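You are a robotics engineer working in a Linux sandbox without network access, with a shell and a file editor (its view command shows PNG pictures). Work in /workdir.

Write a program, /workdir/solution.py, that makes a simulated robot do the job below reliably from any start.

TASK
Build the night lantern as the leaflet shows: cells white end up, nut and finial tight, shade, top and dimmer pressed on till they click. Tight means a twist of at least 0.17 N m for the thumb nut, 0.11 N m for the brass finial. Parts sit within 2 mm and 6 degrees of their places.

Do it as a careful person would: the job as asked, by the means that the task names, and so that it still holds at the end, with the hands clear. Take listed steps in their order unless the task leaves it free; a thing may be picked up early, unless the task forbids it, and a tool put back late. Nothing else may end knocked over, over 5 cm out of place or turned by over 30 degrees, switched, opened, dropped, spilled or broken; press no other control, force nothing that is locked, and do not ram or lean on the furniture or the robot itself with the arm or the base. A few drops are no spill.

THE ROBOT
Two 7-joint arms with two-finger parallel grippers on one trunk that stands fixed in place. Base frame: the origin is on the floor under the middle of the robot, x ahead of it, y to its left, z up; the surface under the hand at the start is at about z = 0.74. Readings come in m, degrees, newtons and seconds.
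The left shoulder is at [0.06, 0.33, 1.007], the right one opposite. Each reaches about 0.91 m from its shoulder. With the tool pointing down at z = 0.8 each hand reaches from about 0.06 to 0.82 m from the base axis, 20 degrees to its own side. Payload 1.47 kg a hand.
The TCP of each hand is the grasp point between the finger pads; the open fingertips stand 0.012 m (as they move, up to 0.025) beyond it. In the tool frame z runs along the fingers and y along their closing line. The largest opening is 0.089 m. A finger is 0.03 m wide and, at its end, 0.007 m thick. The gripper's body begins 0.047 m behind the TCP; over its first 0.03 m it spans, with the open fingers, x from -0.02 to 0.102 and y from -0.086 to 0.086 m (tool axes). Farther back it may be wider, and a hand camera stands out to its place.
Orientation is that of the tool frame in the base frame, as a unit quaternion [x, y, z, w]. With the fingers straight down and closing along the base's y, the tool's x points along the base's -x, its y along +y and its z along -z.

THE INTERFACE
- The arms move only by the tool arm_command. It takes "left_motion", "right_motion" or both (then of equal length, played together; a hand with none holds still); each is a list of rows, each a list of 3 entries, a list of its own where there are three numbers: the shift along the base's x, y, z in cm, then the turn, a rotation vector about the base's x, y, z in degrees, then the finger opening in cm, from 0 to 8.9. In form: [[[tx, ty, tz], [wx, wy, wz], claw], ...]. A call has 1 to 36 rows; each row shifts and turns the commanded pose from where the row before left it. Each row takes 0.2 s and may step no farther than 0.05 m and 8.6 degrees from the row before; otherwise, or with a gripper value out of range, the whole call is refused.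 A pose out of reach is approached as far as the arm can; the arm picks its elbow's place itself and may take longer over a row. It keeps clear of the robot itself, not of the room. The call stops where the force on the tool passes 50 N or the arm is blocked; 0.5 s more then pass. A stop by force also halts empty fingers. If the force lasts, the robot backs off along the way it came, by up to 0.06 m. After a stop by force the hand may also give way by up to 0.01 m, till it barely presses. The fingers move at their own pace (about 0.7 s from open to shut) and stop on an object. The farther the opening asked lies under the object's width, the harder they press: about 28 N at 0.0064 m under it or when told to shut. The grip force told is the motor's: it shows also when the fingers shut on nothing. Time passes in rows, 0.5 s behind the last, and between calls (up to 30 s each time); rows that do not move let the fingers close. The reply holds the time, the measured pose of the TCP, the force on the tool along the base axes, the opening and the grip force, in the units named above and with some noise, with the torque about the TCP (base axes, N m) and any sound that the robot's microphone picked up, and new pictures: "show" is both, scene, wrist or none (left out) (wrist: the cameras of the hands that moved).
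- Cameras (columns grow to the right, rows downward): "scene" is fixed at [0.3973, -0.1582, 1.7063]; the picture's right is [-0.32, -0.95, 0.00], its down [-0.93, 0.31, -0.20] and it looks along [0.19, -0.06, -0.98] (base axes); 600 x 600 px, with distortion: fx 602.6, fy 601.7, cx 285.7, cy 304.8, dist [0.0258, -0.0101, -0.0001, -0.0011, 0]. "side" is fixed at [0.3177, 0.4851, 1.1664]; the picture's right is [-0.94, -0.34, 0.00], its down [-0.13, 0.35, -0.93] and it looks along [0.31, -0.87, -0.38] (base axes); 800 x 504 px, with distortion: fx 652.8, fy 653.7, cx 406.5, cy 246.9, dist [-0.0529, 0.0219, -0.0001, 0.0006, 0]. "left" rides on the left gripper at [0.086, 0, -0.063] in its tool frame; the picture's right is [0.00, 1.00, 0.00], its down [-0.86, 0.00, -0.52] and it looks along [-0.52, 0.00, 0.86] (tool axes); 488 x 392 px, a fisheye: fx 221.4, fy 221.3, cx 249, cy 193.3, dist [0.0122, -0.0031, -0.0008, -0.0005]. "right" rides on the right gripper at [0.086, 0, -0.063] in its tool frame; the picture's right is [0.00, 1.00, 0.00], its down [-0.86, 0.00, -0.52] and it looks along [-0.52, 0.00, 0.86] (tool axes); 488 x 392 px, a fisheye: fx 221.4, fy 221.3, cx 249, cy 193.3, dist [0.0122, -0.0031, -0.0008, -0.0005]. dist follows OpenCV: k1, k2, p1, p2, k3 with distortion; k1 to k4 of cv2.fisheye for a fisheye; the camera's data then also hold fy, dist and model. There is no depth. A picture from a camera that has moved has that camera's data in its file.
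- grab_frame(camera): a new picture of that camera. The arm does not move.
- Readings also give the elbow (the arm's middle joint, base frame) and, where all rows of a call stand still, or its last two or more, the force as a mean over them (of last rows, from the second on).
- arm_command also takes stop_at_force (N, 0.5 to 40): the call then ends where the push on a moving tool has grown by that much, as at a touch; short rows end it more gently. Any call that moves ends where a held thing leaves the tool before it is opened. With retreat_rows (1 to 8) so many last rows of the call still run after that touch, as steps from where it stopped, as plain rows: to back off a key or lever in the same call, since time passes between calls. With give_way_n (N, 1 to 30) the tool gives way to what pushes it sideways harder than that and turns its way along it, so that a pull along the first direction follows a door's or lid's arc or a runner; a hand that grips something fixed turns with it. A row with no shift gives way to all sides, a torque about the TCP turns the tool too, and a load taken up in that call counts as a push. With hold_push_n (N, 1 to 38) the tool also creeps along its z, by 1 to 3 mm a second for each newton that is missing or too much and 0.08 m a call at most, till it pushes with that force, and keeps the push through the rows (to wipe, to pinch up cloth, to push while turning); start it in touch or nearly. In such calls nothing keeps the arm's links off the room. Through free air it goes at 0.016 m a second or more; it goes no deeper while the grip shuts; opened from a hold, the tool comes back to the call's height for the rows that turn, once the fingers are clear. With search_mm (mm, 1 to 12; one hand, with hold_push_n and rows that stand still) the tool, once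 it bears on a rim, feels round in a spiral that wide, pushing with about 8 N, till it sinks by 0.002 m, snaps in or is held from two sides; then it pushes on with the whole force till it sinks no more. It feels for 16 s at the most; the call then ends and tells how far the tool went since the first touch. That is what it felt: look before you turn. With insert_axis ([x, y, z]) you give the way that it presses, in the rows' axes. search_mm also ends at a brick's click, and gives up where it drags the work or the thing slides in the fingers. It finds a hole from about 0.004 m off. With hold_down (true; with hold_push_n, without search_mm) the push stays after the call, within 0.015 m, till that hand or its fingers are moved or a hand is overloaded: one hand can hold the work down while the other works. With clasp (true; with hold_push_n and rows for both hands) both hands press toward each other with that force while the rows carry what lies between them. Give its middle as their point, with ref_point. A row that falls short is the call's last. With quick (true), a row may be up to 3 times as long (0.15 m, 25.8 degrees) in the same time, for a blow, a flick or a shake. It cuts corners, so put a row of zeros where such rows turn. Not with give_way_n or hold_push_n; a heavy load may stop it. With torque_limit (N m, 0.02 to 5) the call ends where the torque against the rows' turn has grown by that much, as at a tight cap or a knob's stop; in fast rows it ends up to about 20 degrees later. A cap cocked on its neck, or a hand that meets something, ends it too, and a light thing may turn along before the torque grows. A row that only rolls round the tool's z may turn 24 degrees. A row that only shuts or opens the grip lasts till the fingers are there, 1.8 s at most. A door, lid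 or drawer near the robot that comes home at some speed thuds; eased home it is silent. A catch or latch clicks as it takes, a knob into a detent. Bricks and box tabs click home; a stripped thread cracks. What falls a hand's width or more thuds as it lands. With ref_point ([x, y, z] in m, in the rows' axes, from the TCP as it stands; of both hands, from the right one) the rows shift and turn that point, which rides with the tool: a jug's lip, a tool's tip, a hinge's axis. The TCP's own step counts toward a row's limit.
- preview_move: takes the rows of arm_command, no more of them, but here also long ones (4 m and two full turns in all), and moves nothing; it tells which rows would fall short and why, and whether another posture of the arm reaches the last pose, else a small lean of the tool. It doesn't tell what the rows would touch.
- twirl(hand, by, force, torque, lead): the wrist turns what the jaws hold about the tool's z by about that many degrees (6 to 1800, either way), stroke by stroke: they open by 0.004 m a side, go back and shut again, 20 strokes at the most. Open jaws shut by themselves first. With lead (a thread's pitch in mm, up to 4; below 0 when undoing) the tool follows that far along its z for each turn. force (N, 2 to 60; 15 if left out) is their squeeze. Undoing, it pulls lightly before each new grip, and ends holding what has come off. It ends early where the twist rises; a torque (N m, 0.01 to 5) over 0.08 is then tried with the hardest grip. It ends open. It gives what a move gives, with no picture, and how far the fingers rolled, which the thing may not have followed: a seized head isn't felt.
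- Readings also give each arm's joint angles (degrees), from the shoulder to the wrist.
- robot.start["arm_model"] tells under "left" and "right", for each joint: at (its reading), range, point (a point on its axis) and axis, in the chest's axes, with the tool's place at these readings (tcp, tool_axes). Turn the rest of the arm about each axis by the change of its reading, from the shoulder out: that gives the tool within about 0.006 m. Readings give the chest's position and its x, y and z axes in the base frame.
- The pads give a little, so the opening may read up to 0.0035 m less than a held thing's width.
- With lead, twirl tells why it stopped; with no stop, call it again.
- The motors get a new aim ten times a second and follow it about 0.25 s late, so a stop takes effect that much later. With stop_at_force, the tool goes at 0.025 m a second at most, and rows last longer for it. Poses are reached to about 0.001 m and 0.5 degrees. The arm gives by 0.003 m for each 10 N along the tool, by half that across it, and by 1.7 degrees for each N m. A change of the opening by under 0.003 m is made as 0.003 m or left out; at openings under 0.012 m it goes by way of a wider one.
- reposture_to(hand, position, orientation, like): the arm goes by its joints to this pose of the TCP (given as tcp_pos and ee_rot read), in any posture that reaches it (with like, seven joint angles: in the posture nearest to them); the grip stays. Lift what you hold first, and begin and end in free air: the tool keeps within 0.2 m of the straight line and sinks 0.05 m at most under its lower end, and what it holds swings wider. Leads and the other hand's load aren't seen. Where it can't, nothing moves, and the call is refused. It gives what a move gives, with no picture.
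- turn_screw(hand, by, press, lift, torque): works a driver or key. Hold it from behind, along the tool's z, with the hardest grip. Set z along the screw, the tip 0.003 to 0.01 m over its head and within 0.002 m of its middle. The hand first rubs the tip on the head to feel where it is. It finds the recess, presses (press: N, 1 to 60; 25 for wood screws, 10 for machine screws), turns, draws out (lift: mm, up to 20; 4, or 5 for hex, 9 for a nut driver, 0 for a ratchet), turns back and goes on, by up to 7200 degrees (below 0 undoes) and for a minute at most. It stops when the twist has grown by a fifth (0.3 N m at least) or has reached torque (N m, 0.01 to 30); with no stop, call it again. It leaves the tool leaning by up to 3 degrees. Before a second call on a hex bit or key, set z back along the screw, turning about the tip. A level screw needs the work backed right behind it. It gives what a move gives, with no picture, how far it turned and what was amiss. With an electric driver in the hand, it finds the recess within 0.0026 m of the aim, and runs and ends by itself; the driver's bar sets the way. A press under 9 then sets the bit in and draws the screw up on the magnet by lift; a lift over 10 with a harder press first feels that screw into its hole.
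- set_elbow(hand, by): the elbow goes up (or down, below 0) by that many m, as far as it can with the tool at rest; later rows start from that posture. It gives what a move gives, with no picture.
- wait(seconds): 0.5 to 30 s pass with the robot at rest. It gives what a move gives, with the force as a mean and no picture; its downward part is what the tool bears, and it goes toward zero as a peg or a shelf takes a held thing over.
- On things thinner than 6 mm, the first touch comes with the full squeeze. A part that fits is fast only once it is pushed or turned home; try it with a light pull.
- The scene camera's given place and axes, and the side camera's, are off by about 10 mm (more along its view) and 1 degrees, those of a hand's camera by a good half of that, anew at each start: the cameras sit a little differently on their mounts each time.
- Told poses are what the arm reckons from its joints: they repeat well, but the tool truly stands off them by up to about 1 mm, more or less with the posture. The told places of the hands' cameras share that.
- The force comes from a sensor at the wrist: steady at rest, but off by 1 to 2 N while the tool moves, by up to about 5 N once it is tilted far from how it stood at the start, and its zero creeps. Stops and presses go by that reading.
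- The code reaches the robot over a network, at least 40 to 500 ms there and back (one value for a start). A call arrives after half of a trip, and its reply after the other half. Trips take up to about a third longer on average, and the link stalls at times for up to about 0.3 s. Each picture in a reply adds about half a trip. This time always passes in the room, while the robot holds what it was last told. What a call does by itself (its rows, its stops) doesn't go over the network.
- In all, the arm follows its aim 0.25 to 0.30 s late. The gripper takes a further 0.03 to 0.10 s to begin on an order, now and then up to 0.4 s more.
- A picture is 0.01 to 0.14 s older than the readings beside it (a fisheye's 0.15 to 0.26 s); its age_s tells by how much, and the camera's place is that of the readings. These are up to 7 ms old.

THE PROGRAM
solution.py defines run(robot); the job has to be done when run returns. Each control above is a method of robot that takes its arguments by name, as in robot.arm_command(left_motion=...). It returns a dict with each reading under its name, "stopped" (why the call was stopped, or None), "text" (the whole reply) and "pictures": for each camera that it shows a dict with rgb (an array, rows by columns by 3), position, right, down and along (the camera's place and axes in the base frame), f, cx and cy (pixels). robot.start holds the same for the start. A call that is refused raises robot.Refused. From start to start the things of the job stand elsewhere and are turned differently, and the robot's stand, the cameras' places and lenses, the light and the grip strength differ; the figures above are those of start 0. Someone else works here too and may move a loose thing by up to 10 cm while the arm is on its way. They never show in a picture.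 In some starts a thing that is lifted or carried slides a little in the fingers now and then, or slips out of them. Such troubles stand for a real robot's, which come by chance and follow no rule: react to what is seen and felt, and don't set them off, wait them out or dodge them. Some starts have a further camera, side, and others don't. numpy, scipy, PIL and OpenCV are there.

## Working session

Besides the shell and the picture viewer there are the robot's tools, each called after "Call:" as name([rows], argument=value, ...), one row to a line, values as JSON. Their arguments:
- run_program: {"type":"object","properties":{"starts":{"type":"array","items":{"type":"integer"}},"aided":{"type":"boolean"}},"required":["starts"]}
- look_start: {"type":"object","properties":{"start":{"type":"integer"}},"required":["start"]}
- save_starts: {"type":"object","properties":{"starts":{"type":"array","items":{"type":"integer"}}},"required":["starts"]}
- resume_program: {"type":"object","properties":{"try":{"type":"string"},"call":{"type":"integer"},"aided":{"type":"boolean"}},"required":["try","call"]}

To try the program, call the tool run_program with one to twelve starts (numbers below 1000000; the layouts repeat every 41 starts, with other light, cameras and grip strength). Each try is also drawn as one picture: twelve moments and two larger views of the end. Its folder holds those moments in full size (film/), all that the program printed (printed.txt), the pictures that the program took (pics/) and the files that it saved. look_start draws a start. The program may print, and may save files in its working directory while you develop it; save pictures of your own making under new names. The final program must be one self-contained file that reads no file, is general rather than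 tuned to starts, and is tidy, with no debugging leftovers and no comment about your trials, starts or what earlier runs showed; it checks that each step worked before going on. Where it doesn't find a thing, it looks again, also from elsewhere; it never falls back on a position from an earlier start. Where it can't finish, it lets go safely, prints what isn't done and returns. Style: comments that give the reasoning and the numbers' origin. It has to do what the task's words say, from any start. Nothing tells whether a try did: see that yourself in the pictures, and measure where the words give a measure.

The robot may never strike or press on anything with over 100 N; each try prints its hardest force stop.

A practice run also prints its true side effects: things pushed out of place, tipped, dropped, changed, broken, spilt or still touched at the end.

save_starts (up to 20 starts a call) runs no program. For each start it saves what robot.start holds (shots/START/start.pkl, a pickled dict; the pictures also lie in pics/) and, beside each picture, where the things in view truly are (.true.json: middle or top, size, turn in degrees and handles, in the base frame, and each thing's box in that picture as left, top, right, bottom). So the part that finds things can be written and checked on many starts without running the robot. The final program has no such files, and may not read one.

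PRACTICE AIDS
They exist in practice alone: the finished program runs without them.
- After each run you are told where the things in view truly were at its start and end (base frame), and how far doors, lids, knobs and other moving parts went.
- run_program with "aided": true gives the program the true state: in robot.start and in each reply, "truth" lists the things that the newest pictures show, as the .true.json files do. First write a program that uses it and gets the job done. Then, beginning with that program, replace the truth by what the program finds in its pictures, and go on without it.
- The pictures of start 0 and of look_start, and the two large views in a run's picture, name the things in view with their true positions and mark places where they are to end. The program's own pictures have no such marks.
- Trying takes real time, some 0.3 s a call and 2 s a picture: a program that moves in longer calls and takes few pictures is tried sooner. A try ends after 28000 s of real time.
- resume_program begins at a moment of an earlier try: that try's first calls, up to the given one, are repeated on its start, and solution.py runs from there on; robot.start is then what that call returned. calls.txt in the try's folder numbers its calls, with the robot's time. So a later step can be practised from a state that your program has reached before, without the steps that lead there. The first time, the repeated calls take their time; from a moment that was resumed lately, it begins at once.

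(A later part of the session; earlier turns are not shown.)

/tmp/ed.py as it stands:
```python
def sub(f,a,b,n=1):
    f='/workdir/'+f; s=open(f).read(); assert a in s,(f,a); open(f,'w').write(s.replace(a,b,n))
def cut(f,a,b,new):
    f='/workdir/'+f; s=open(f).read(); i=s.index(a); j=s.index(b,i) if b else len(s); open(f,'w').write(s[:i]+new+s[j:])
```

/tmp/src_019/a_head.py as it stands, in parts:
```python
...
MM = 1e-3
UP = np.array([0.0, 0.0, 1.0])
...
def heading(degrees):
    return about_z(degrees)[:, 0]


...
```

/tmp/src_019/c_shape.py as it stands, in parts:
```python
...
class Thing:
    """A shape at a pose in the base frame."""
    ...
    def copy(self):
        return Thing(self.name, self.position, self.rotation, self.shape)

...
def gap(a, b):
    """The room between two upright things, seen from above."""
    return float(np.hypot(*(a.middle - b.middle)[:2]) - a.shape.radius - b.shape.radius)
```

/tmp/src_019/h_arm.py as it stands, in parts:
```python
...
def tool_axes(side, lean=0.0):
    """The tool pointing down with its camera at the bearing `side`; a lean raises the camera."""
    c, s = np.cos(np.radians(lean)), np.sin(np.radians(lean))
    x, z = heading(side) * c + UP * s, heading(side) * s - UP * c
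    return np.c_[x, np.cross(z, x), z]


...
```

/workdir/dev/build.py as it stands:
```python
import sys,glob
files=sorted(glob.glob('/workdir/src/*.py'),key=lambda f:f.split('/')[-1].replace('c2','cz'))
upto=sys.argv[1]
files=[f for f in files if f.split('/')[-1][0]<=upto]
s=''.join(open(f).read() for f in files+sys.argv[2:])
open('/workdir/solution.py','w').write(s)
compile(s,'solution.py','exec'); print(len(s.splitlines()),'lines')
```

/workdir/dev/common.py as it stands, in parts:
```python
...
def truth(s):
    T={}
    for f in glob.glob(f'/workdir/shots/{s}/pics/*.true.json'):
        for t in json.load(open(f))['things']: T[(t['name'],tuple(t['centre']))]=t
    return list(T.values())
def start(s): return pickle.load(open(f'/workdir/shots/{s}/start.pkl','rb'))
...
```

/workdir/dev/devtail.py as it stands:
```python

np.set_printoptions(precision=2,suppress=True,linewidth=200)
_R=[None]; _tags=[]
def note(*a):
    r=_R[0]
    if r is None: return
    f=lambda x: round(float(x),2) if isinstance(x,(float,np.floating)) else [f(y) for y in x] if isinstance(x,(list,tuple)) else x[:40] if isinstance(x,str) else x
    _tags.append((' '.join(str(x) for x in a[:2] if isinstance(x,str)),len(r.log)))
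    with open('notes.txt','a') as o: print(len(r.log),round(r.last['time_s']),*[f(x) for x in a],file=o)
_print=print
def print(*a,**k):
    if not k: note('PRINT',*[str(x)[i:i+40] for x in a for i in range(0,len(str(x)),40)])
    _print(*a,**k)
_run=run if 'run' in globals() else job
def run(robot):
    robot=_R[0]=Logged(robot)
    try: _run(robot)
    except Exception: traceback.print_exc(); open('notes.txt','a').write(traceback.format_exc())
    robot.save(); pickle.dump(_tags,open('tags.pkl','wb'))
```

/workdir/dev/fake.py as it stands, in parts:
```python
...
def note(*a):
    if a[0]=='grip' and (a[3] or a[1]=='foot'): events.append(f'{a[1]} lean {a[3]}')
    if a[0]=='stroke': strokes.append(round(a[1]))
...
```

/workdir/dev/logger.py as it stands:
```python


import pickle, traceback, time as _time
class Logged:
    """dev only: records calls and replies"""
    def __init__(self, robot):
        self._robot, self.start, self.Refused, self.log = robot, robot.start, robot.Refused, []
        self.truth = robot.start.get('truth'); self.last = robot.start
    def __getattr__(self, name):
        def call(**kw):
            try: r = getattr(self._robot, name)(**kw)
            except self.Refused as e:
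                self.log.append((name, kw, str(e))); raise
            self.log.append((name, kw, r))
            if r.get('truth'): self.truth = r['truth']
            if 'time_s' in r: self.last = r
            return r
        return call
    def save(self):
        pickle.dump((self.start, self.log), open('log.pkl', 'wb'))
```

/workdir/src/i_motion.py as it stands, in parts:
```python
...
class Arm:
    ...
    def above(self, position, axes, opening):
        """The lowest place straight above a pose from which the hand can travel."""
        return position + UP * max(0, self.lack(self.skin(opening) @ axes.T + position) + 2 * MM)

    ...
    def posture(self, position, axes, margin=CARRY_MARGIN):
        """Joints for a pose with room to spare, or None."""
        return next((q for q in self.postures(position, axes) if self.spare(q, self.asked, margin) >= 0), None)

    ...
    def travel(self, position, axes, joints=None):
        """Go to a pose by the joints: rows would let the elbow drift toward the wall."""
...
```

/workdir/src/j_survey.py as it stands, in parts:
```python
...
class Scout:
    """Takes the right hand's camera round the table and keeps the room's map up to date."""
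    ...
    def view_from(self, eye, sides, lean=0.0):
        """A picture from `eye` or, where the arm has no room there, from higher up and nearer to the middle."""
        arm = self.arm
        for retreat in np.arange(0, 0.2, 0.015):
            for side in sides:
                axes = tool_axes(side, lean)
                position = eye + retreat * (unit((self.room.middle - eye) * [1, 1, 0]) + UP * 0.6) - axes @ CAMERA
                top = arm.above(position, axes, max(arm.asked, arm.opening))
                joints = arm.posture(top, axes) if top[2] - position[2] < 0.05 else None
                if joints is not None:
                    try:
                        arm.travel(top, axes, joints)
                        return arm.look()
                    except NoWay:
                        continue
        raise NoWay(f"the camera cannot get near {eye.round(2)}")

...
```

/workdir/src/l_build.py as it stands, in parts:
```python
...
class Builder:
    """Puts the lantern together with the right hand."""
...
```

```bash
cd /workdir; export OMP_NUM_THREADS=1 OPENBLAS_NUM_THREADS=1; cat > dev/x7.py <<'E'

# dev: the real job, with some parts dropped on the way
_fetch=Builder.fetch
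_NAMES={'cell':'green cell','barrel':'battery barrel','filter':'amber filter','nut':'thumb nut','shade':'lantern shade','top':'lantern top','finial':'brass finial','dimmer':'dimmer cap','collar':'brass collar','plate':'light plate','foot':'lantern foot'}
_drops=[None]
def fetch(self,name,offset):
    arm=self.arm
    if _drops[0] is None:
        y=arm.robot.start['right_tcp_pos']; _drops[0]=list(DROPS(arm.robot)); _drops.append(np.random.default_rng(int(abs(y[0])*1e4)))
    _fetch(self,name,offset)
    if name in _drops[0]:
        rng=_drops[1]
        for k in range(30):
            way=heading(rng.uniform(0,360)); spot=self.room.middle+[rng.uniform(-0.12,0.12),rng.uniform(-0.17,0.15),0]
            if gap(Thing(name,spot),self.scout.foot)<0.05: continue
            ax=tool_axes(arm.side); ps=[arm.above(spot+way*d+UP*0.05,ax,0.07) for d in(-0.07,-0.03,0,0.03,0.07)]
            p=ps[0].copy(); p[2]=max(q[2] for q in ps)
            if arm.posture(p,ax) is None or arm.posture(p+way*0.14,ax) is None: continue
            try: arm.travel(p,ax)
            except NoWay: continue
            _drops[0].remove(name); w=(arm.load_width+0.02)*100
            note('INDUCE',name,spot/MM)
            arm.call('arm_command',right_motion=[[(way*3.5).tolist(),[0,0,0],0]]+[[(way*3.5).tolist(),[0,0,0],w]]*3+[[[0,0,0],[0,0,0],w]]*2+[[[0,0,0],[0,0,0],0]]*6)
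Builder.fetch=fetch
_examine=Scout.examine
def examine(self,name,spot,axis=UP):
    r=_examine(self,name,spot,axis)
    T=self.arm.robot.truth
    if T:
        T=T['things'] if isinstance(T,dict) else T
        c=sorted([t for t in T if t['name']==_NAMES[name]],key=lambda t:np.linalg.norm(np.array(t['centre'][:2])-spot[:2]))
        if c: note('   true',[x*1000 for x in c[0]['centre']],c[0].get('tilt'),c[0]['yaw'])
    return r
Scout.examine=examine
def DROPS(robot):
    T=robot.truth; T=T['things'] if isinstance(T,dict) else T
    f=[t['centre'] for t in T if t['name']=='lantern foot'][0]
    return ['cell','dimmer','dimmer','nut','shade','finial'] if f[0]>0.55 else ['cell','barrel','collar','plate','filter','top']
E
python3 dev/build.py l dev/x7.py dev/logger.py dev/devtail.py; (python3 dev/fake.py 5 6 > /tmp/o1 & python3 dev/fake.py 17 22 > /tmp/o2; wait; cat /tmp/o1 /tmp/o2); python3 -c "
import sys; sys.path.insert(0,'dev')
from common import *
for s in (5,18,22,23,16,11): print(s,[t['centre'] for t in truth(s) if t['name']=='lantern foot'])"
```

```text
1919 lines
5 left [] calls 387 t 671 cpu 17.0 strokes 15 ['oblique 60']
6 left [] calls 412 t 732 cpu 20.6 strokes 16 ['foot lean 15', 'oblique 45', 'oblique 60']
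17 left [] calls 437 t 773 cpu 23.2 strokes 15 ['oblique 60', 'cell lean 25', 'collar lean 15', 'shade lean 15']
22 left [] calls 392 t 676 cpu 16.3 strokes 16 ['oblique 60']
5 [[0.574, -0.164, 0.783]]
18 [[0.577, -0.163, 0.783]]
22 [[0.519, -0.282, 0.783]]
23 [[0.513, -0.28, 0.783]]
16 [[0.458, -0.243, 0.783]]
11 [[0.603, -0.107, 0.783]]
```

```bash
cd /workdir; export OMP_NUM_THREADS=1 OPENBLAS_NUM_THREADS=1; python3 - <<'E'
import sys; sys.path.insert(0,'/tmp')
from ed import *
sub('src/j_survey.py','top[2] - position[2] < 0.05 else','top[2] - position[2] < self.room.tallest else')
E
python3 dev/build.py l dev/x7.py dev/logger.py dev/devtail.py; (python3 dev/fake.py 5 6 > /tmp/o1 & python3 dev/fake.py 17 22 > /tmp/o2; wait; cat /tmp/o1 /tmp/o2)
```

```text
1919 lines
5 left [] calls 387 t 671 cpu 14.6 strokes 15 []
6 left [] calls 415 t 721 cpu 19.2 strokes 16 ['foot lean 15']
17 left [] calls 437 t 773 cpu 21.9 strokes 15 ['cell lean 25', 'collar lean 15', 'shade lean 15']
22 left [] calls 392 t 676 cpu 16.9 strokes 16 []
```

Call:
run_program(starts=[5,22], aided=true)

```text
start 5: the program ran to its end; ended at 3378 s after 1752 calls; force stops 0; side effects: none; picture: runs/020_start5/film.png
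truly, at the start (base frame, m): lantern foot middle [0.574, -0.164, 0.783], turned -140.0 degrees; green cell middle [0.559, -0.04, 0.765], turned 18.0 degrees; green cell middle [0.436, -0.142, 0.765], turned -127.0 degrees; green cell middle [0.479, -0.03, 0.765], turned -15.0 degrees; battery barrel middle [0.379, -0.001, 0.766], turned -7.0 degrees; brass collar middle [0.647, 0.06, 0.746], turned 19.0 degrees; light plate middle [0.724, -0.072, 0.747], turned -55.0 degrees; amber filter middle [0.633, -0.28, 0.757], turned -102.0 degrees; thumb nut middle [0.363, -0.342, 0.748], turned -133.0 degrees; lantern shade middle [0.491, -0.32, 0.766], turned -163.0 degrees; lantern top middle [0.609, -0.396, 0.753], turned -138.0 degrees; brass finial middle [0.701, -0.262, 0.754], turned -106.0 degrees; dimmer cap middle [0.564, -0.323, 0.747], turned 99.0 degrees; anchor winch middle [0.475, 0.165, 0.747], turned -90.0 degrees; foremast middle [0.575, 0.165, 0.771], turned -90.0 degrees; deck crane middle [0.475, 0.25, 0.755], turned -90.0 degrees
truly, at the end (base frame, m): lantern foot middle [0.574, -0.162, 0.783], turned -138.0 degrees; green cell middle [0.562, -0.164, 0.781], turned -17.0 degrees; green cell middle [0.582, -0.17, 0.781], turned 139.0 degrees; green cell middle [0.578, -0.15, 0.781], turned 101.0 degrees; battery barrel middle [0.574, -0.161, 0.782], turned 139.0 degrees; brass collar middle [0.574, -0.161, 0.762], turned 21.0 degrees; light plate middle [0.574, -0.161, 0.815], turned -53.0 degrees; amber filter middle [0.574, -0.161, 0.834], turned -97.0 degrees; thumb nut middle [0.574, -0.162, 0.825], turned 75.0 degrees; lantern shade middle [0.598, -0.064, 0.766], turned 15.0 degrees; lantern top middle [0.598, -0.064, 0.799], turned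 73.0 degrees; brass finial middle [0.598, -0.064, 0.824], turned 24.0 degrees; dimmer cap middle [0.545, -0.13, 0.764], turned 71.0 degrees; crane tower middle [0.475, 0.33, 0.755], turned -90.0 degrees; model hull middle [0.565, 0.406, 0.802], turned -90.0 degrees; deck crane middle [0.475, 0.25, 0.755], turned -90.0 degrees
cell: the cell slipped out of the fingers
cell: it stopped short of its seat
barrel: the barrel is not where it was
dimmer: the dimmer slipped out of the fingers
dimmer: the dimmer slipped out of the fingers
dimmer: it cannot be taken upright
dimmer: the hand cannot get at the dimmer
nut: the nut slipped out of the fingers
nut: it does not go in
nut: it does not go in
nut: it does not go in
nut: it does not go in
shade: the shade slipped out of the fingers
shade: the fingers did not close on the shade
finial: the finial slipped out of the fingers
finial: the finial slipped out of the fingers
finial: it does not go in
finial: the finial is not to be seen
finial: the finial is not to be seen
finial: the finial is not to be seen
finial: the finial is not to be seen
finial: the finial is not to be seen
finial: the finial is not to be seen
finial: the finial is not to be seen
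Not done: finial.

start 22: the program ran to its end; ended at 203 s after 89 calls; force stops 0; side effects: none; picture: runs/020_start22/film.png
truly, at the start (base frame, m): lantern foot middle [0.519, -0.282, 0.783], turned -176.0 degrees; green cell middle [0.413, -0.191, 0.765], turned -163.0 degrees; green cell middle [0.373, -0.095, 0.765], turned 146.0 degrees; green cell middle [0.655, -0.256, 0.765], turned 117.0 degrees; battery barrel middle [0.458, -0.054, 0.766], turned -20.0 degrees; brass collar middle [0.687, -0.03, 0.746], turned 36.0 degrees; light plate middle [0.667, -0.164, 0.747], turned -43.0 degrees; amber filter middle [0.467, -0.157, 0.757], turned 101.0 degrees; thumb nut middle [0.666, -0.499, 0.748], turned -122.0 degrees; lantern shade middle [0.565, -0.474, 0.766], turned -11.0 degrees; lantern top middle [0.709, -0.355, 0.753], turned -83.0 degrees; brass finial middle [0.495, -0.406, 0.754], turned 45.0 degrees; dimmer cap middle [0.425, -0.462, 0.747], turned -103.0 degrees; anchor winch middle [0.475, 0.065, 0.747], turned -90.0 degrees; foremast middle [0.575, 0.065, 0.771], turned -90.0 degrees; deck crane middle [0.475, 0.15, 0.755], turned -90.0 degrees
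truly, at the end (base frame, m): lantern foot middle [0.519, -0.282, 0.783], turned -176.0 degrees; green cell middle [0.604, -0.407, 0.747], turned -92.0 degrees; green cell middle [0.519, -0.294, 0.781], turned -134.0 degrees; green cell middle [0.655, -0.256, 0.765], turned 117.0 degrees; battery barrel middle [0.458, -0.054, 0.766], turned -20.0 degrees; brass collar middle [0.687, -0.03, 0.746], turned 36.0 degrees; light plate middle [0.667, -0.164, 0.747], turned -43.0 degrees; amber filter middle [0.467, -0.157, 0.757], turned 101.0 degrees; thumb nut middle [0.666, -0.499, 0.748], turned -122.0 degrees; lantern shade middle [0.565, -0.474, 0.766], turned -11.0 degrees; lantern top middle [0.709, -0.355, 0.753], turned -83.0 degrees; brass finial middle [0.495, -0.406, 0.754], turned 45.0 degrees; dimmer cap middle [0.425, -0.462, 0.747], turned -103.0 degrees; model hull middle [0.565, 0.306, 0.802], turned -90.0 degrees; crane tower middle [0.475, 0.23, 0.755], turned -90.0 degrees; deck crane middle [0.475, 0.15, 0.755], turned -90.0 degrees
cell: the cell slipped out of the fingers
cell: the hand cannot get at the cell
cell: the hand has no room to get down there
cell: the hand has no room to get down there
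cell: the hand has no room to get down there
cell: the hand has no room to get down there
cell: the hand has no room to get down there
cell: the hand has no room to get down there
cell: the hand has no room to get down there
cell: the hand has no room to get down there
cell: the hand has no room to get down there
cell: the hand has no room to get down there
Not done: cell, cell, barrel, dimmer, collar, plate, nut, filter, shade, top, finial.
```

```bash
cd /workdir; cat runs/020_start22/notes.txt; echo; cat runs/020_start5/notes.txt | cut -c1-150 | grep -v " stroke \| bare \| guide " | head -230
```

```text
23 52 foot seen [0.48, 0.39, 0.41]
23 52 foot [ 519.42 -283.09  740.  ] -175.56
23 52 survey 12 12 [-1.55  4.82  1.29  2.8   7.11  1.41]
23 52 MOUNT cell
26 60 sight cell [0.24 0.17] 0.53
29 67 grip cell -150 0 14.3
31 71 INDUCE cell [ 483.18 -407.89  740.  ]
32 75 PRINT cell: the cell slipped out of the finger s
49 99 survey 11 12 [-1.55  4.82  1.29  2.8   7.11  1.41]
53 119 sight foot [-0.01 -0.2 ] 0.39
60 128 on lantern cell [-0.52  0.64  1.93] 1.07 0.05 0.43
60 128 MOUNT cell
70 152 examine cell [ 605.02 -408.56  747.2 ] 90.0 177.31 0.23
70 152    true [604.0, -407.0, 747.0] 90 -92.0
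70 152 PRINT cell: the hand cannot get at the cell
70 152 MOUNT cell
74 169 sight cell [0.82 0.17] 0.37
77 180 grip cell -165 0 14.3
80 185 sight foot [-0.99  0.08] 0.37
82 189 in hand 0.39 [0.29, 0.29]
84 195 peck 0 0 [-0.54  0.83 -4.25] [ 0.   0.2 -0.3]
85 197 lowered -0.25 [0.3 0.  0.3]
88 200 inspect cell -0.2 0.27
88 200 MOUNT cell
88 200 PRINT cell: the hand has no room to get down t here
88 200 MOUNT cell
88 200 PRINT cell: the hand has no room to get down t here
88 200 MOUNT cell
88 200 PRINT cell: the hand has no room to get down t here
88 200 MOUNT cell
88 200 PRINT cell: the hand has no room to get down t here
88 200 MOUNT cell
88 200 PRINT cell: the hand has no room to get down t here
88 200 MOUNT cell
88 200 PRINT cell: the hand has no room to get down t here
88 200 MOUNT cell
88 200 PRINT cell: the hand has no room to get down t here
88 200 MOUNT cell
88 200 PRINT cell: the hand has no room to get down t here
88 200 MOUNT cell
88 200 PRINT cell: the hand has no room to get down t here
88 200 MOUNT cell
88 200 PRINT cell: the hand has no room to get down t here
89 203 PRINT Not done: cell, cell, barrel, dimmer, co llar, plate, nut, filter, shade, top, fi nial.

24 52 foot seen [0.49, 0.4, 0.39]
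24 52 foot [ 574.99 -162.47  740.  ] -140.02
24 52 survey 12 12 [ -0.71   2.75   4.81  -2.01   7.54 -11.51]
24 52 MOUNT cell
27 62 sight cell [-0.04  0.27] 0.44
30 70 grip cell -150 0 14.3
32 72 INDUCE cell [455.36 -93.29 740.  ]
33 76 PRINT cell: the cell slipped out of the finger s
50 99 survey 11 12 [ -0.71   2.75   4.81  -2.01   7.54 -11.51]
52 115 sight foot [-0.07 -0.29] 0.42
56 122 on lantern cell [-0.    1.03 -0.98] 1.72 0.12 0.17
56 122 MOUNT cell
64 140 examine cell [ 474.61 -111.69  747.2 ] 90.0 -88.11 0.24
64 140    true [474.0, -114.0, 747.0] 90 -178.0
68 148 sight cell [ 0.4  -0.54] 0.3
72 157 grip cell -88 35 14.1
77 167 in hand -0.48 [0.27, 0.27]
82 179 set down cell 55.03 0.01 -0.96
87 189 sight cell [-0.67  0.09] 0.51
90 202 grip cell 150 0 14.3
93 209 sight foot [-0.02  0.01] 0.38
95 212 in hand -0.92 [0.32, 0.33]
97 218 peck 0 0 [ 0.28 -0.14 -4.69] [0.2 0.2 0. ]
98 220 lowered -0.09 [ 0.6 -0.4  0.7]
101 223 inspect cell 0.74 0.26
101 223 MOUNT cell
105 229 sight cell [-0.2  -0.29] 0.28
108 236 grip cell -45 0 14.3
111 242 sight foot [0.24 0.36] 0.44
114 247 in hand 0.6 [0.28, 0.28]
117 255 peck 0 0 [-0.31 -0.73 -0.6 ] [-1.6 -1.2  3.7]
121 260 peck 0.8 0 [0.73 1.3  0.98] [-1.1 -0.1  3.7]
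125 264 peck -0.8 0 [-0.21 -0.66 -0.51] [-1.2 -1.1  3.8]
129 270 peck 0 0.8 [ 0.26 -0.62 -0.49] [-2.  -1.7  4.4]
133 274 peck 0 -0.8 [-0.47 -0.45 -0.56] [-1.3 -2.5  3.8]
137 279 peck 1.3 0.7 [1.42 2.04 0.99] [-0.8 -0.3  4.2]
140 284 peck -1.3 -0.7 [-1.01 -0.76 -6.71] [ 0.2 -0.2  0.1]
141 286 lowered 0.19 [0.3 0.3 0.7]
144 289 inspect cell 0.5 0.29
144 289 MOUNT cell
148 295 sight cell [ 0.23 -0.45] 0.37
151 301 grip cell 75 0 14.3
154 309 sight foot [-0.56 -0.31] 0.39
157 312 in hand 0.6 [0.23, 0.23]
160 320 peck 0 0 [ 0.16 -0.72 -2.77] [0.3 0.  0.1]
161 322 lowered 2.03 [ 0.1 -0.5  0.8]
161 322 PRINT cell: it stopped short of its seat
163 324 pull 2.9 20.93 [ 0.2 -0.3 -0.2]
168 335 in hand 3.34 [0.3, 0.41]
172 345 set down cell 0.14 0.28 0.26
173 346 MOUNT cell
176 352 sight cell [-0.92  0.85] 0.42
179 363 grip cell 135 0 14.3
183 373 sight foot [ 0.09 -0.13] 0.38
186 377 in hand -0.12 [0.28, 0.29]
188 384 peck 0 0 [-0.32 -0.61 -5.23] [ 0.  -0.3  0.2]
189 386 lowered 0.87 [ 0.2 -0.3  1. ]
192 389 inspect cell 0.35 0.33
192 389 MOUNT barrel
195 394 sight barrel [-2.53 -0.88] 0.04
197 398 sight barrel [ 2.89 -1.34] 0.02
197 398 PRINT barrel: the barrel is not where it was
213 421 survey 9 9 [ -0.71   2.75   4.81  -2.01   7.54 -11.51]
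213 421 MOUNT barrel
216 434 sight barrel [-0.19 -0.43] 0.45
219 443 grip barrel -90 0 53.2
223 453 sight foot [-0.48 -0.9 ] 0.43
227 460 in hand 0.7 [0.38, 0.38]
229 466 peck 0 0 [-0.23 -0.11 -4.6 ] [ 0.3 -0.6 -0.1]
230 468 lowered 0.3 [ 0.1 -0.2  0.4]
233 471 inspect barrel -1.58 0.35
233 471 MOUNT dimmer
237 478 sight dimmer [ 0.17 -0.46] 0.34
240 484 grip dimmer 45 0 16.7
242 487 INDUCE dimmer [ 570.42 -323.32  740.  ]
243 490 PRINT dimmer: the dimmer slipped out of the fi ngers
260 515 survey 7 8 [ -0.71   2.75   4.81  -2.01   7.54 -11.51]
263 535 sight foot [ 0.09 -0.14] 0.36
270 552 on lantern dimmer [-4.22 -1.79 -0.04] 1.7 0.08 0.1
270 552 MOUNT dimmer
279 568 examine dimmer [ 586.99 -327.17  747.5 ] 0.0 0.0 0.29
279 568    true [586.0, -328.0, 747.0] 0 96.0
282 574 sight dimmer [ 0.6  -0.21] 0.35
285 583 grip dimmer -75 0 16.7
287 586 INDUCE dimmer [ 451.31 -220.29  740.  ]
288 590 PRINT dimmer: the dimmer slipped out of the fi ngers
305 614 survey 7 8 [ -0.71   2.75   4.81  -2.01   7.54 -11.51]
308 628 sight foot [-0.35 -0.19] 0.38
315 641 on lantern dimmer [-0.95  0.3  -1.65] 4.75 0.07 0.08
315 641 MOUNT dimmer
323 656 examine dimmer [ 440.63 -233.66  747.5 ] 0.0 0.0 0.27
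323 656    true [440.0, -235.0, 747.0] 0 86.0
327 673 sight dimmer [ 0.31 -0.09] 0.33
330 686 grip dimmer 60 15 16.7
334 694 in hand -0.88 [0.23, 0.23]
338 706 set down dimmer 14.76 0.34 0.01
342 719 sight dimmer [-1.58  0.02] 0.33
345 732 grip dimmer 60 15 16.5
349 740 in hand -0.2 [0.3, 0.3]
353 752 set down dimmer 14.88 0.14 -0.1
357 766 sight dimmer [0.32 0.35] 0.34
360 779 grip dimmer 60 15 16.5
364 788 in hand -0.74 [0.25, 0.26]
368 800 set down dimmer 14.98 0.23 -0.0
372 813 sight dimmer [-0.75  0.18] 0.4
375 826 grip dimmer 60 15 16.5
379 834 in hand -0.7 [0.26, 0.25]
383 846 set down dimmer 14.72 0.17 -0.1
384 848 PRINT dimmer: it cannot be taken upright
384 848 MOUNT dimmer
387 857 sight dimmer [-0.23  1.13] 0.35
390 872 grip dimmer 180 15 16.5
394 877 in hand 0.48 [0.18, 0.18]
398 885 set down dimmer 15.06 0.24 0.11
402 895 sight dimmer [-0.59  0.34] 0.35
405 904 grip dimmer -135 15 16.5
409 909 in hand 0.42 [0.27, 0.27]
413 917 set down dimmer 15.11 0.36 -0.1
417 927 sight dimmer [-1.59  1.02] 0.3
420 936 grip dimmer -135 15 16.5
424 940 in hand -0.13 [0.21, 0.21]
428 948 set down dimmer 14.99 0.27 -0.09
432 956 sight dimmer [ 1.08 -0.49] 0.36
432 956 PRINT dimmer: the hand cannot get at the dimme r
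432 956 MOUNT dimmer
435 970 sight dimmer [-0.62  2.54] 0.33
438 979 grip dimmer 75 15 16.7
443 986 in hand -1.57 [0.3, 0.29]
448 995 set down dimmer 15.03 0.29 1.32
452 1007 sight dimmer [-1.41  0.93] 0.38
455 1024 grip dimmer 165 0 16.7
458 1030 sight foot [-0.32  0.26] 0.37
462 1035 in hand -0.26 [0.21, 0.21]
465 1043 peck 0 0 [-0.33 -0.62 -4.3 ] [ 0.8 -1.   0.9]
466 1045 press 12 1.71 [-4.5 -1.2 12.1] False
467 1047 press 18 0.91 [-6.9 -1.2 15.9] True
470 1051 MOUNT collar
473 1056 sight collar [-1.04 -1.43] 0.4
476 1062 grip collar 90 0 60.1
479 1067 sight foot [0.54 0.03] 0.45
482 1071 in hand -0.56 [0.36, 0.35]
485 1077 peck 0 0 [-0.43  0.46 -6.2 ] [ 1.1  0.2 -1.2]
486 1080 lowered 0.8 [ 1.2  0.1 -1.2]
489 1084 inspect collar -0.37 0.37
489 1084 MOUNT plate
492 1088 sight plate [-0.96 -0.68] 0.37
496 1096 grip plate 90 0 53.2
499 1101 sight foot [-0.11  0.17] 0.45
501 1103 in hand -1.38 [0.29, 0.28]
503 1108 peck 0 0 [-0.13  0.05 -4.6 ] [ 1.1  0.1 -1. ]
504 1110 lowered 0.2 [ 1.3 -0.2 -0.4]
507 1112 inspect plate 0.8 0.36
507 1112 MOUNT nut
511 1122 sight nut [-0.03 -0.24] 0.28
514 1129 grip nut 180 0 24.9
517 1138 INDUCE nut [515.98 -14.37 740.  ]
518 1142 PRINT nut: the nut slipped out of the fingers
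536 1172 survey 4 5 [ -0.71   2.75   4.81  -2.01   7.54 -11.51]
538 1183 sight foot [0.12 0.03] 0.42
542 1189 on lantern nut [-0.48  0.05  9.15] 1.45 0.12 0.03
542 1189 MOUNT nut
550 1203 examine nut [499.56   9.35 748.  ] 0.0 0.0 0.26
550 1203    true [499.0, 8.0, 748.0] 0 -130.0
554 1212 sight nut [-0.51 -0.42] 0.29
557 1224 grip nut 135 0 24.9
560 1228 sight foot [-0.04 -0.01] 0.42
562 1233 in hand -1.81 [0.26, 0.27]
565 1238 peck 0 0 [ 0.09 -0.8   0.21] [-2.3 -1.6  4.7]
569 1243 pull 3.2 90.41 [ 0.9  0.1 -1.4]
573 1248 peck 0.8 0 [-0.11 -1.5  -2.59] [-1.9 -1.9  4.8]
577 1254 pull 4.0 88.41 [ 0.9  0.2 -1.3]
581 1259 peck -0.8 0 [-0.12  2.29  1.51] [-0.1  0.3  2.9]
585 1264 pull 3.7 92.21 [ 0.8  0.4 -1.3]
589 1270 peck 0 0.8 [-0.21 -1.3  -2.69] [-0.3 -2.3  6. ]
594 1276 pull 3.3 87.61 [ 1.   0.2 -1.2]
598 1281 peck 0 -0.8 [-0.01 -0.4   0.31] [ 0.2 -1.8  2.4]
601 1285 pull 3.3 90.61 [ 1.2  0.  -1.2]
605 1290 peck 1.3 0.7 [-0.46 -1.26 -2.59] [ 0.  -2.  -0.3]
607 1293 pull 2.5 86.91 [-0.1 -2.2 -2.2]
611 1298 peck -1.3 -0.7 [0.68 2.89 1.41] [-0.8  0.1  3.1]
614 1302 pull 2.1 90.51 [ 0.7  0.2 -1.3]
618 1306 peck 1.3 -0.7 [ 0.98 -1.71  0.61] [-0.9  0.2  3.1]
622 1312 pull 3.5 91.11 [ 1.3  0.3 -1.2]
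626 1317 peck -1.3 0.7 [-0.93  0.7   1.61] [-0.2  0.2  2.9]
629 1321 pull 2.1 90.71 [ 0.9  0.3 -1.2]
630 1322 PRINT nut: it does not go in
632 1324 pull 2.9 96.91 [ 1.   0.4 -1.2]
637 1332 in hand 0.73 [0.3, 0.31]
643 1346 set down nut -0.04 0.06 1.61
644 1347 MOUNT nut
648 1355 sight nut [0.67 0.58] 0.26
652 1366 grip nut -165 0 24.4
656 1374 sight foot [-0.05  0.56] 0.38
659 1381 in hand -0.07 [0.18, 0.19]
662 1386 peck 0 0 [0.35 0.33 0.1 ] [-0.5  0.3  3.6]
665 1390 pull 2.2 89.3 [ 1.   0.4 -1. ]
669 1395 peck 0.8 0 [-0.45  0.33  0.  ] [ 0.  -0.1  3. ]
673 1400 pull 2.9 89.9 [ 0.9  0.5 -1.2]
677 1406 peck -0.8 0 [ 0.74 -1.23 -1.  ] [ 0.5 -1.6  2.8]
681 1411 pull 3.8 89.8 [ 0.8  0.7 -0.9]
685 1417 peck 0 0.8 [0.85 0.83 0.  ] [-1.2  0.1  4.7]
688 1420 pull 2.3 89.3 [ 1.1  0.8 -1.1]
692 1427 peck 0 -0.8 [ 0.18 -1.62 -4.  ] [-2.2 -1.5  3.5]
695 1432 pull 2.2 85.2 [ 2.8  0.7 -1.6]
699 1438 peck 1.3 0.7 [-0.85  1.83  0.3 ] [-0.5  0.2  3.5]
703 1443 pull 3.5 90.8 [ 1.   0.7 -0.8]
707 1449 peck -1.3 -0.7 [ 1.18 -1.12 -1.3 ] [-1.7 -1.3  3.4]
710 1453 pull 2.5 88.2 [ 1.1  0.6 -0.8]
714 1458 peck 1.3 -0.7 [-0.43 -0.85 -0.8 ] [ 1.8 -0.5  3.3]
717 1462 pull 2.3 88.5 [ 1.1  0.7 -0.9]
721 1468 peck -1.3 0.7 [1.42 1.05 0.1 ] [-0.4  0.4  3.6]
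724 1472 pull 2.9 90.0 [ 1.3  0.9 -0.7]
725 1473 PRINT nut: it does not go in
727 1475 pull 2.4 96.3 [ 1.1  0.3 -0.9]
732 1486 in hand 2.48 [0.25, 0.26]
736 1495 set down nut 0.23 0.33 0.52
737 1497 MOUNT nut
740 1501 sight nut [ 0.3  -0.11] 0.25
743 1508 grip nut 45 0 24.9
748 1515 sight foot [-0.02  0.12] 0.46
751 1520 in hand -0.64 [0.23, 0.22]
754 1525 peck 0 0 [ 0.48 -0.31 -0.6 ] [-0.9 -0.1  3.2]
757 1529 pull 2.2 88.6 [ 1.1  0.4 -0.6]
761 1534 peck 0.8 0 [-0.28 -0.73 -1.5 ] [ 0.3 -0.8  4.6]
765 1540 pull 4.0 89.5 [ 1.   0.6 -0.7]
769 1545 peck -0.8 0 [ 0.35  1.08 -0.2 ] [-0.3 -0.1  3.8]
773 1550 pull 4.3 91.1 [ 1.2  0.8 -0.8]
777 1556 peck 0 0.8 [ 0.35  1.48 -0.1 ] [-0.2  0.3  3.6]
781 1561 pull 3.8 90.7 [ 1.   0.5 -0.7]
785 1567 peck 0 -0.8 [-0.41 -0.75 -1.4 ] [-0.6 -0.1  3. ]
```

```bash
cd /workdir; cat runs/020_start5/notes.txt | cut -c1-150 | grep -v " bare \| guide \| pull " | awk '$1>785' | head -230
```

```text
793 1578 peck 1.3 0.7 [-1.55  1.48 -0.3 ] [-0.2  0.3  3.4]
800 1587 peck -1.3 -0.7 [ 1.47 -0.79 -0.  ] [0.4 1.3 3. ]
807 1597 peck 1.3 -0.7 [-0.79 -1.7  -4.  ] [ 0.9 -2.2  3.5]
815 1608 peck -1.3 0.7 [ 1.35  1.38 -0.1 ] [-0.3  0.3  3.6]
819 1612 PRINT nut: it does not go in
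827 1624 in hand -0.66 [0.26, 0.26]
832 1635 set down nut 0.15 0.16 -0.0
833 1636 MOUNT nut
836 1641 sight nut [0.16 0.13] 0.27
839 1649 grip nut -60 0 24.0
842 1652 sight foot [-0.21 -0.19] 0.37
844 1656 in hand -0.12 [0.3, 0.3]
847 1661 peck 0 0 [ 0.33 -0.2  -4.  ] [-0.6  0.6  3.7]
854 1672 peck 0.8 0 [-0.11 -0.19 -4.1 ] [ 1.7 -0.3  5. ]
862 1683 peck -0.8 0 [-0.17  0.29 -3.8 ] [-0.3 -0.4  3.5]
869 1693 peck 0 0.8 [-0.27  0.3  -3.9 ] [-0.8  0.3  3.5]
876 1703 peck 0 -0.8 [-0.43  0.28 -4.1 ] [-0.6  0.8  0.3]
882 1711 peck 1.3 0.7 [-0.39  0.16 -4.1 ] [1.  3.1 3.3]
890 1722 peck -1.3 -0.7 [ 0.91 -0.44 -0.3 ] [-1.   0.9  3.5]
897 1732 peck 1.3 -0.7 [-0.59 -0.34 -3.6 ] [ 1.2  3.4 -0.5]
903 1740 peck -1.3 0.7 [ 0.83  0.29 -0.6 ] [-0.8  0.5  3.3]
908 1746 PRINT nut: it does not go in
915 1758 in hand 0.75 [0.26, 0.25]
919 1768 set down nut -0.26 0.16 0.5
920 1770 MOUNT nut
923 1777 sight nut [-0.1   0.35] 0.27
926 1785 grip nut 0 0 24.9
929 1791 sight foot [-0.94  0.69] 0.39
931 1798 in hand -0.02 [0.23, 0.23]
934 1804 peck 0 0 [-0.03 -1.07 -4.2 ] [-2.2 -1.4  3.9]
941 1813 peck 0.8 0 [-0.23  1.64 -0.  ] [-0.2  0.6  3.7]
948 1823 peck -0.8 0 [-0.17 -1.02 -4.1 ] [0.3 0.7 2.3]
955 1833 peck 0 0.8 [ 1.03  0.08 -1.1 ] [-0.4  0.3  3.3]
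962 1842 peck 0 -0.8 [-0.17 -0.91 -3.9 ] [ 1.9 -1.6  3.4]
970 1853 peck 1.3 0.7 [ 0.73  2.97 -0.  ] [-0.2  0.8  3.7]
978 1864 peck -1.3 -0.7 [-0.22 -0.38 -4.1 ] [1.4 2.6 3.6]
986 1876 peck 1.3 -0.7 [-0.37 -0.42 -4.1 ] [ 1.1 -1.1  5. ]
990 1883 stroke 269.95 269.95 81.9 [-0.01, 0.16, 0.03] None
996 1893 grip nut 135 0 24.4
997 1897 stroke 314.94 584.89 80.85 [-0.13, 0.21, 0.01] None
1003 1906 grip nut 135 0 23.1
1004 1910 stroke 314.64 899.53 80.18 [-0.13, 0.24, 0.0] None
1010 1919 grip nut 135 0 23.1
1011 1924 stroke 314.71 1214.23 79.2 [-0.13, 0.25, 0.03] None
1017 1933 grip nut 135 0 23.1
1018 1938 stroke 315.09 1529.32 78.63 [-0.04, 0.29, 0.03] None
1024 1947 grip nut 135 0 23.1
1025 1951 stroke 315.08 1844.4 77.55 [-0.1, 0.28, 0.03] None
1031 1961 grip nut 135 0 23.1
1032 1965 stroke 314.97 2159.37 76.88 [-0.09, 0.3, 0.06] None
1038 1974 grip nut 135 0 23.1
1039 1976 stroke 23.52 2182.89 77.0 [-0.15, 0.2, -0.06] stopped in row 2 (right hand): the torqu
1044 1981 grip nut 156 0 23.1
1045 1988 tighten 59.5 76.1 [-0.17, 0.29, -0.14] stopped in row 22 (right hand): the torq
1047 1990 MOUNT filter
1050 1994 sight filter [-0.01  0.06] 0.49
1053 2001 grip filter 90 0 36.7
1056 2004 sight foot [0.49 1.02] 0.43
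1059 2008 in hand -0.56 [0.32, 0.32]
1061 2013 peck 0 0 [-0.21 -0.08 -5.1 ] [ 1.7  0.8 -0.2]
1062 2014 lowered -0.2 [ 1.7  0.8 -0.2]
1065 2017 inspect filter -0.03 0.33
1065 2017 MOUNT shade
1068 2022 sight shade [0.67 0.23] 0.48
1071 2029 grip shade 90 0 48.8
1075 2036 INDUCE shade [646.07 -39.39 740.  ]
1076 2040 PRINT shade: the shade slipped out of the fing ers
1093 2063 survey 2 3 [ -0.71   2.75   4.81  -2.01   7.54 -11.51]
1095 2076 sight foot [0.14 0.21] 0.45
1100 2088 on lantern shade [-1.38 -1.44 -0.51] 1.38 0.19 0.35
1104 2100 grip shade 90 0 0.0
1104 2100 PRINT shade: the fingers did not close on the  shade
1127 2130 survey 2 3 [ -0.71   2.75   4.81  -2.01   7.54 -11.51]
1130 2142 sight foot [-0.11  0.08] 0.37
1135 2149 on lantern shade [-0.52 -0.08 -0.89] 2.73 0.13 0.34
1135 2149 MOUNT shade
1143 2163 examine shade [636.13 -33.5  766.  ] 0.0 0.0 0.41
1143 2163    true [635.0, -35.0, 766.0] 0 -165.0
1147 2177 sight shade [-0.27 -0.08] 0.42
1150 2187 grip shade -75 0 49.3
1154 2199 sight foot [-0.   -0.09] 0.45
1157 2207 in hand -0.28 [0.37, 0.37]
1159 2212 peck 0 0 [ 0.3  -0.23 -4.2 ] [1.3 0.7 1.4]
1160 2214 press 12 0.6 [-1.2  0.7 10.8] False
1161 2216 press 18 0.5 [-3.9  0.8 17.9] False
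1162 2218 press 24 -0.9 [-8.8  0.7 23.5] True
1165 2222 MOUNT top
1169 2228 sight top [ 0.13 -0.89] 0.49
1172 2236 grip top -135 0 49.9
1176 2240 sight foot [-0.22 -0.23] 0.38
1178 2243 in hand -0.17 [0.31, 0.31]
1180 2247 peck 0 0 [ 0.29  0.18 -4.6 ] [ 1.6  0.5 -0.7]
1181 2249 press 12 -0.5 [-0.9  0.5  9.9] True
1184 2253 MOUNT finial
1189 2260 sight finial [-0.6 -0.4] 0.47
1192 2267 grip finial -90 0 24.9
1194 2270 INDUCE finial [546.91 -17.02 740.  ]
1195 2274 PRINT finial: the finial slipped out of the fi ngers
1214 2300 survey 0 1 [ -0.71   2.75   4.81  -2.01   7.54 -11.51]
1216 2308 sight foot [0.09 0.49] 0.44
1220 2315 on lantern finial [-3.6   2.91 -3.29] 5.77 0.18 0.0
1220 2315 MOUNT finial
1228 2331 examine finial [636.4    9.51 751.94] 77.0 -171.09 0.19
1228 2331    true [635.0, 8.0, 752.0] 74 -88.0
1248 2375 sight finial [-0.32 -0.19] 0.31
1252 2390 grip finial -171 35 24.9
1253 2392 PRINT finial: the finial slipped out of the fi ngers
1275 2425 survey 0 1 [ -0.71   2.75   4.81  -2.01   7.54 -11.51]
1277 2434 sight foot [-2.33  1.94] 0.4
1281 2441 on lantern finial [ 4.07 -0.01 -1.68] 5.28 0.07 0.0
1281 2441 MOUNT finial
1289 2455 examine finial [659.5   29.87 751.94] 77.0 -9.45 0.16
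1289 2455    true [659.0, 29.0, 752.0] 74 113.0
1311 2505 sight finial [0.18 0.2 ] 0.26
1314 2511 grip finial -11 0 24.9
1318 2518 in hand -0.71 [0.31, 0.31]
1323 2526 in hand -0.71 [0.31, 0.31]
1328 2534 in hand -0.44 [0.34, 0.34]
1333 2545 set down finial 59.99 17.18 3.08
1344 2568 examine finial [585.78  30.83 754.1 ] 0.0 0.0 0.32
1344 2568    true [586.0, 30.0, 754.0] 0 -156.0
1347 2579 sight finial [0.83 0.27] 0.44
1350 2589 grip finial -105 0 24.9
1354 2599 sight foot [ 2.31 -1.55] 0.46
1356 2605 in hand -0.01 [0.25, 0.25]
1359 2610 peck 0 0 [-0.42  0.47 -0.7 ] [-0.6  1.7  4.6]
1367 2621 peck 0.8 0 [ 0.32 -1.93  2.8 ] [0.1 1.  4.1]
1374 2630 peck -0.8 0 [ 0.18  0.73 -0.7 ] [-1.1  2.   2.6]
1381 2640 peck 0 0.8 [-0.13  0.79 -0.6 ] [0.2 1.8 3.1]
1388 2648 peck 0 -0.8 [ 0.71 -1.11  3.1 ] [0.9 1.2 2.7]
1396 2659 peck 1.3 0.7 [-0.96  0.22 -0.8 ] [0.8 2.5 2.7]
1403 2668 peck -1.3 -0.7 [ 1.57 -0.01  2.9 ] [0.9 1.6 2.5]
1411 2677 peck 1.3 -0.7 [-0.09 -1.61  2.7 ] [0.5 1.1 2.7]
1418 2686 peck -1.3 0.7 [-0.33  1.09 -0.9 ] [0.4 1.1 2.4]
1423 2693 PRINT finial: it does not go in
1430 2707 in hand 0.2 [0.24, 0.24]
1434 2713 set down finial 0.02 0.16 70.5
1446 2738 examine finial [600.35 -60.06 754.1 ] 0.0 0.0 0.02
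1446 2738    true [598.0, -64.0, 824.0] 0 24.0
1446 2738 PRINT finial: the finial is not to be seen
1463 2766 survey 0 1 [ -0.71   2.75   4.81  -2.01   7.54 -11.51]
1466 2775 sight foot [-0.23  0.42] 0.5
1470 2784 on lantern finial [-2.36  2.1  -1.48] 4.86 0.12 0.31
1470 2784 MOUNT finial
1479 2809 examine finial [588.37 -89.05 751.94] 77.0 69.53 0.0
1479 2809    true [598.0, -64.0, 824.0] 0 24.0
1495 2845 PRINT finial: the finial is not to be seen
1511 2871 survey 0 1 [ -0.71   2.75   4.81  -2.01   7.54 -11.51]
1513 2879 sight foot [-0.05  0.64] 0.44
1517 2886 on lantern finial [-2.22  1.72 -0.97] 1.32 0.1 0.39
1517 2886 MOUNT finial
1527 2907 examine finial [587.14 -89.57 751.94] 77.0 58.69 0.0
1527 2907    true [598.0, -64.0, 824.0] 0 24.0
1545 2943 PRINT finial: the finial is not to be seen
1566 2976 survey 0 1 [ -0.71   2.75   4.81  -2.01   7.54 -11.51]
1569 2990 sight foot [-0.41 -0.26] 0.45
1573 2996 on lantern finial [-1.15  1.62 -0.98] 5.97 0.12 0.34
1573 2996 MOUNT finial
1591 3030 PRINT finial: the finial is not to be seen
1608 3058 survey 0 1 [ -0.71   2.75   4.81  -2.01   7.54 -11.51]
1612 3070 sight foot [-0.61 -0.16] 0.5
1616 3080 on lantern finial [-0.78 -1.22  4.49] 3.45 0.1 0.28
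1616 3080 MOUNT finial
1626 3104 examine finial [ 661.68 -174.34  754.1 ] 0.0 0.0 0.0
1626 3104    true [598.0, -64.0, 824.0] 0 24.0
1635 3124 examine finial [ 448.71 -193.13  754.1 ] 0.0 0.0 0.0
1635 3124    true [598.0, -64.0, 824.0] 0 24.0
1647 3152 PRINT finial: the finial is not to be seen
1666 3186 survey 0 1 [ -0.71   2.75   4.81  -2.01   7.54 -11.51]
1669 3195 sight foot [-0.24  0.72] 0.51
1673 3202 on lantern finial [-3.77 -2.46 -0.91] 1.64 0.11 0.31
1673 3202 MOUNT finial
1681 3222 examine finial [568.22 -92.47 754.1 ] 0.0 0.0 0.0
1681 3222    true [598.0, -64.0, 824.0] 0 24.0
1698 3271 examine finial [ 630.54 -224.77  754.1 ] 0.0 0.0 0.0
1698 3271    true [598.0, -64.0, 824.0] 0 24.0
1698 3271 PRINT finial: the finial is not to be seen
1716 3302 survey 0 1 [ -0.71   2.75   4.81  -2.01   7.54 -11.51]
1718 3312 sight foot [0.18 0.51] 0.45
1722 3318 on lantern finial [-2.08  4.63 10.73] 8.72 0.14 0.25
1722 3318 MOUNT finial
1732 3338 examine finial [587.78 -91.18 751.94] 77.0 61.0 0.01
1732 3338    true [598.0, -64.0, 824.0] 0 24.0
1751 3375 PRINT finial: the finial is not to be seen
1752 3378 PRINT Not done: finial.
```

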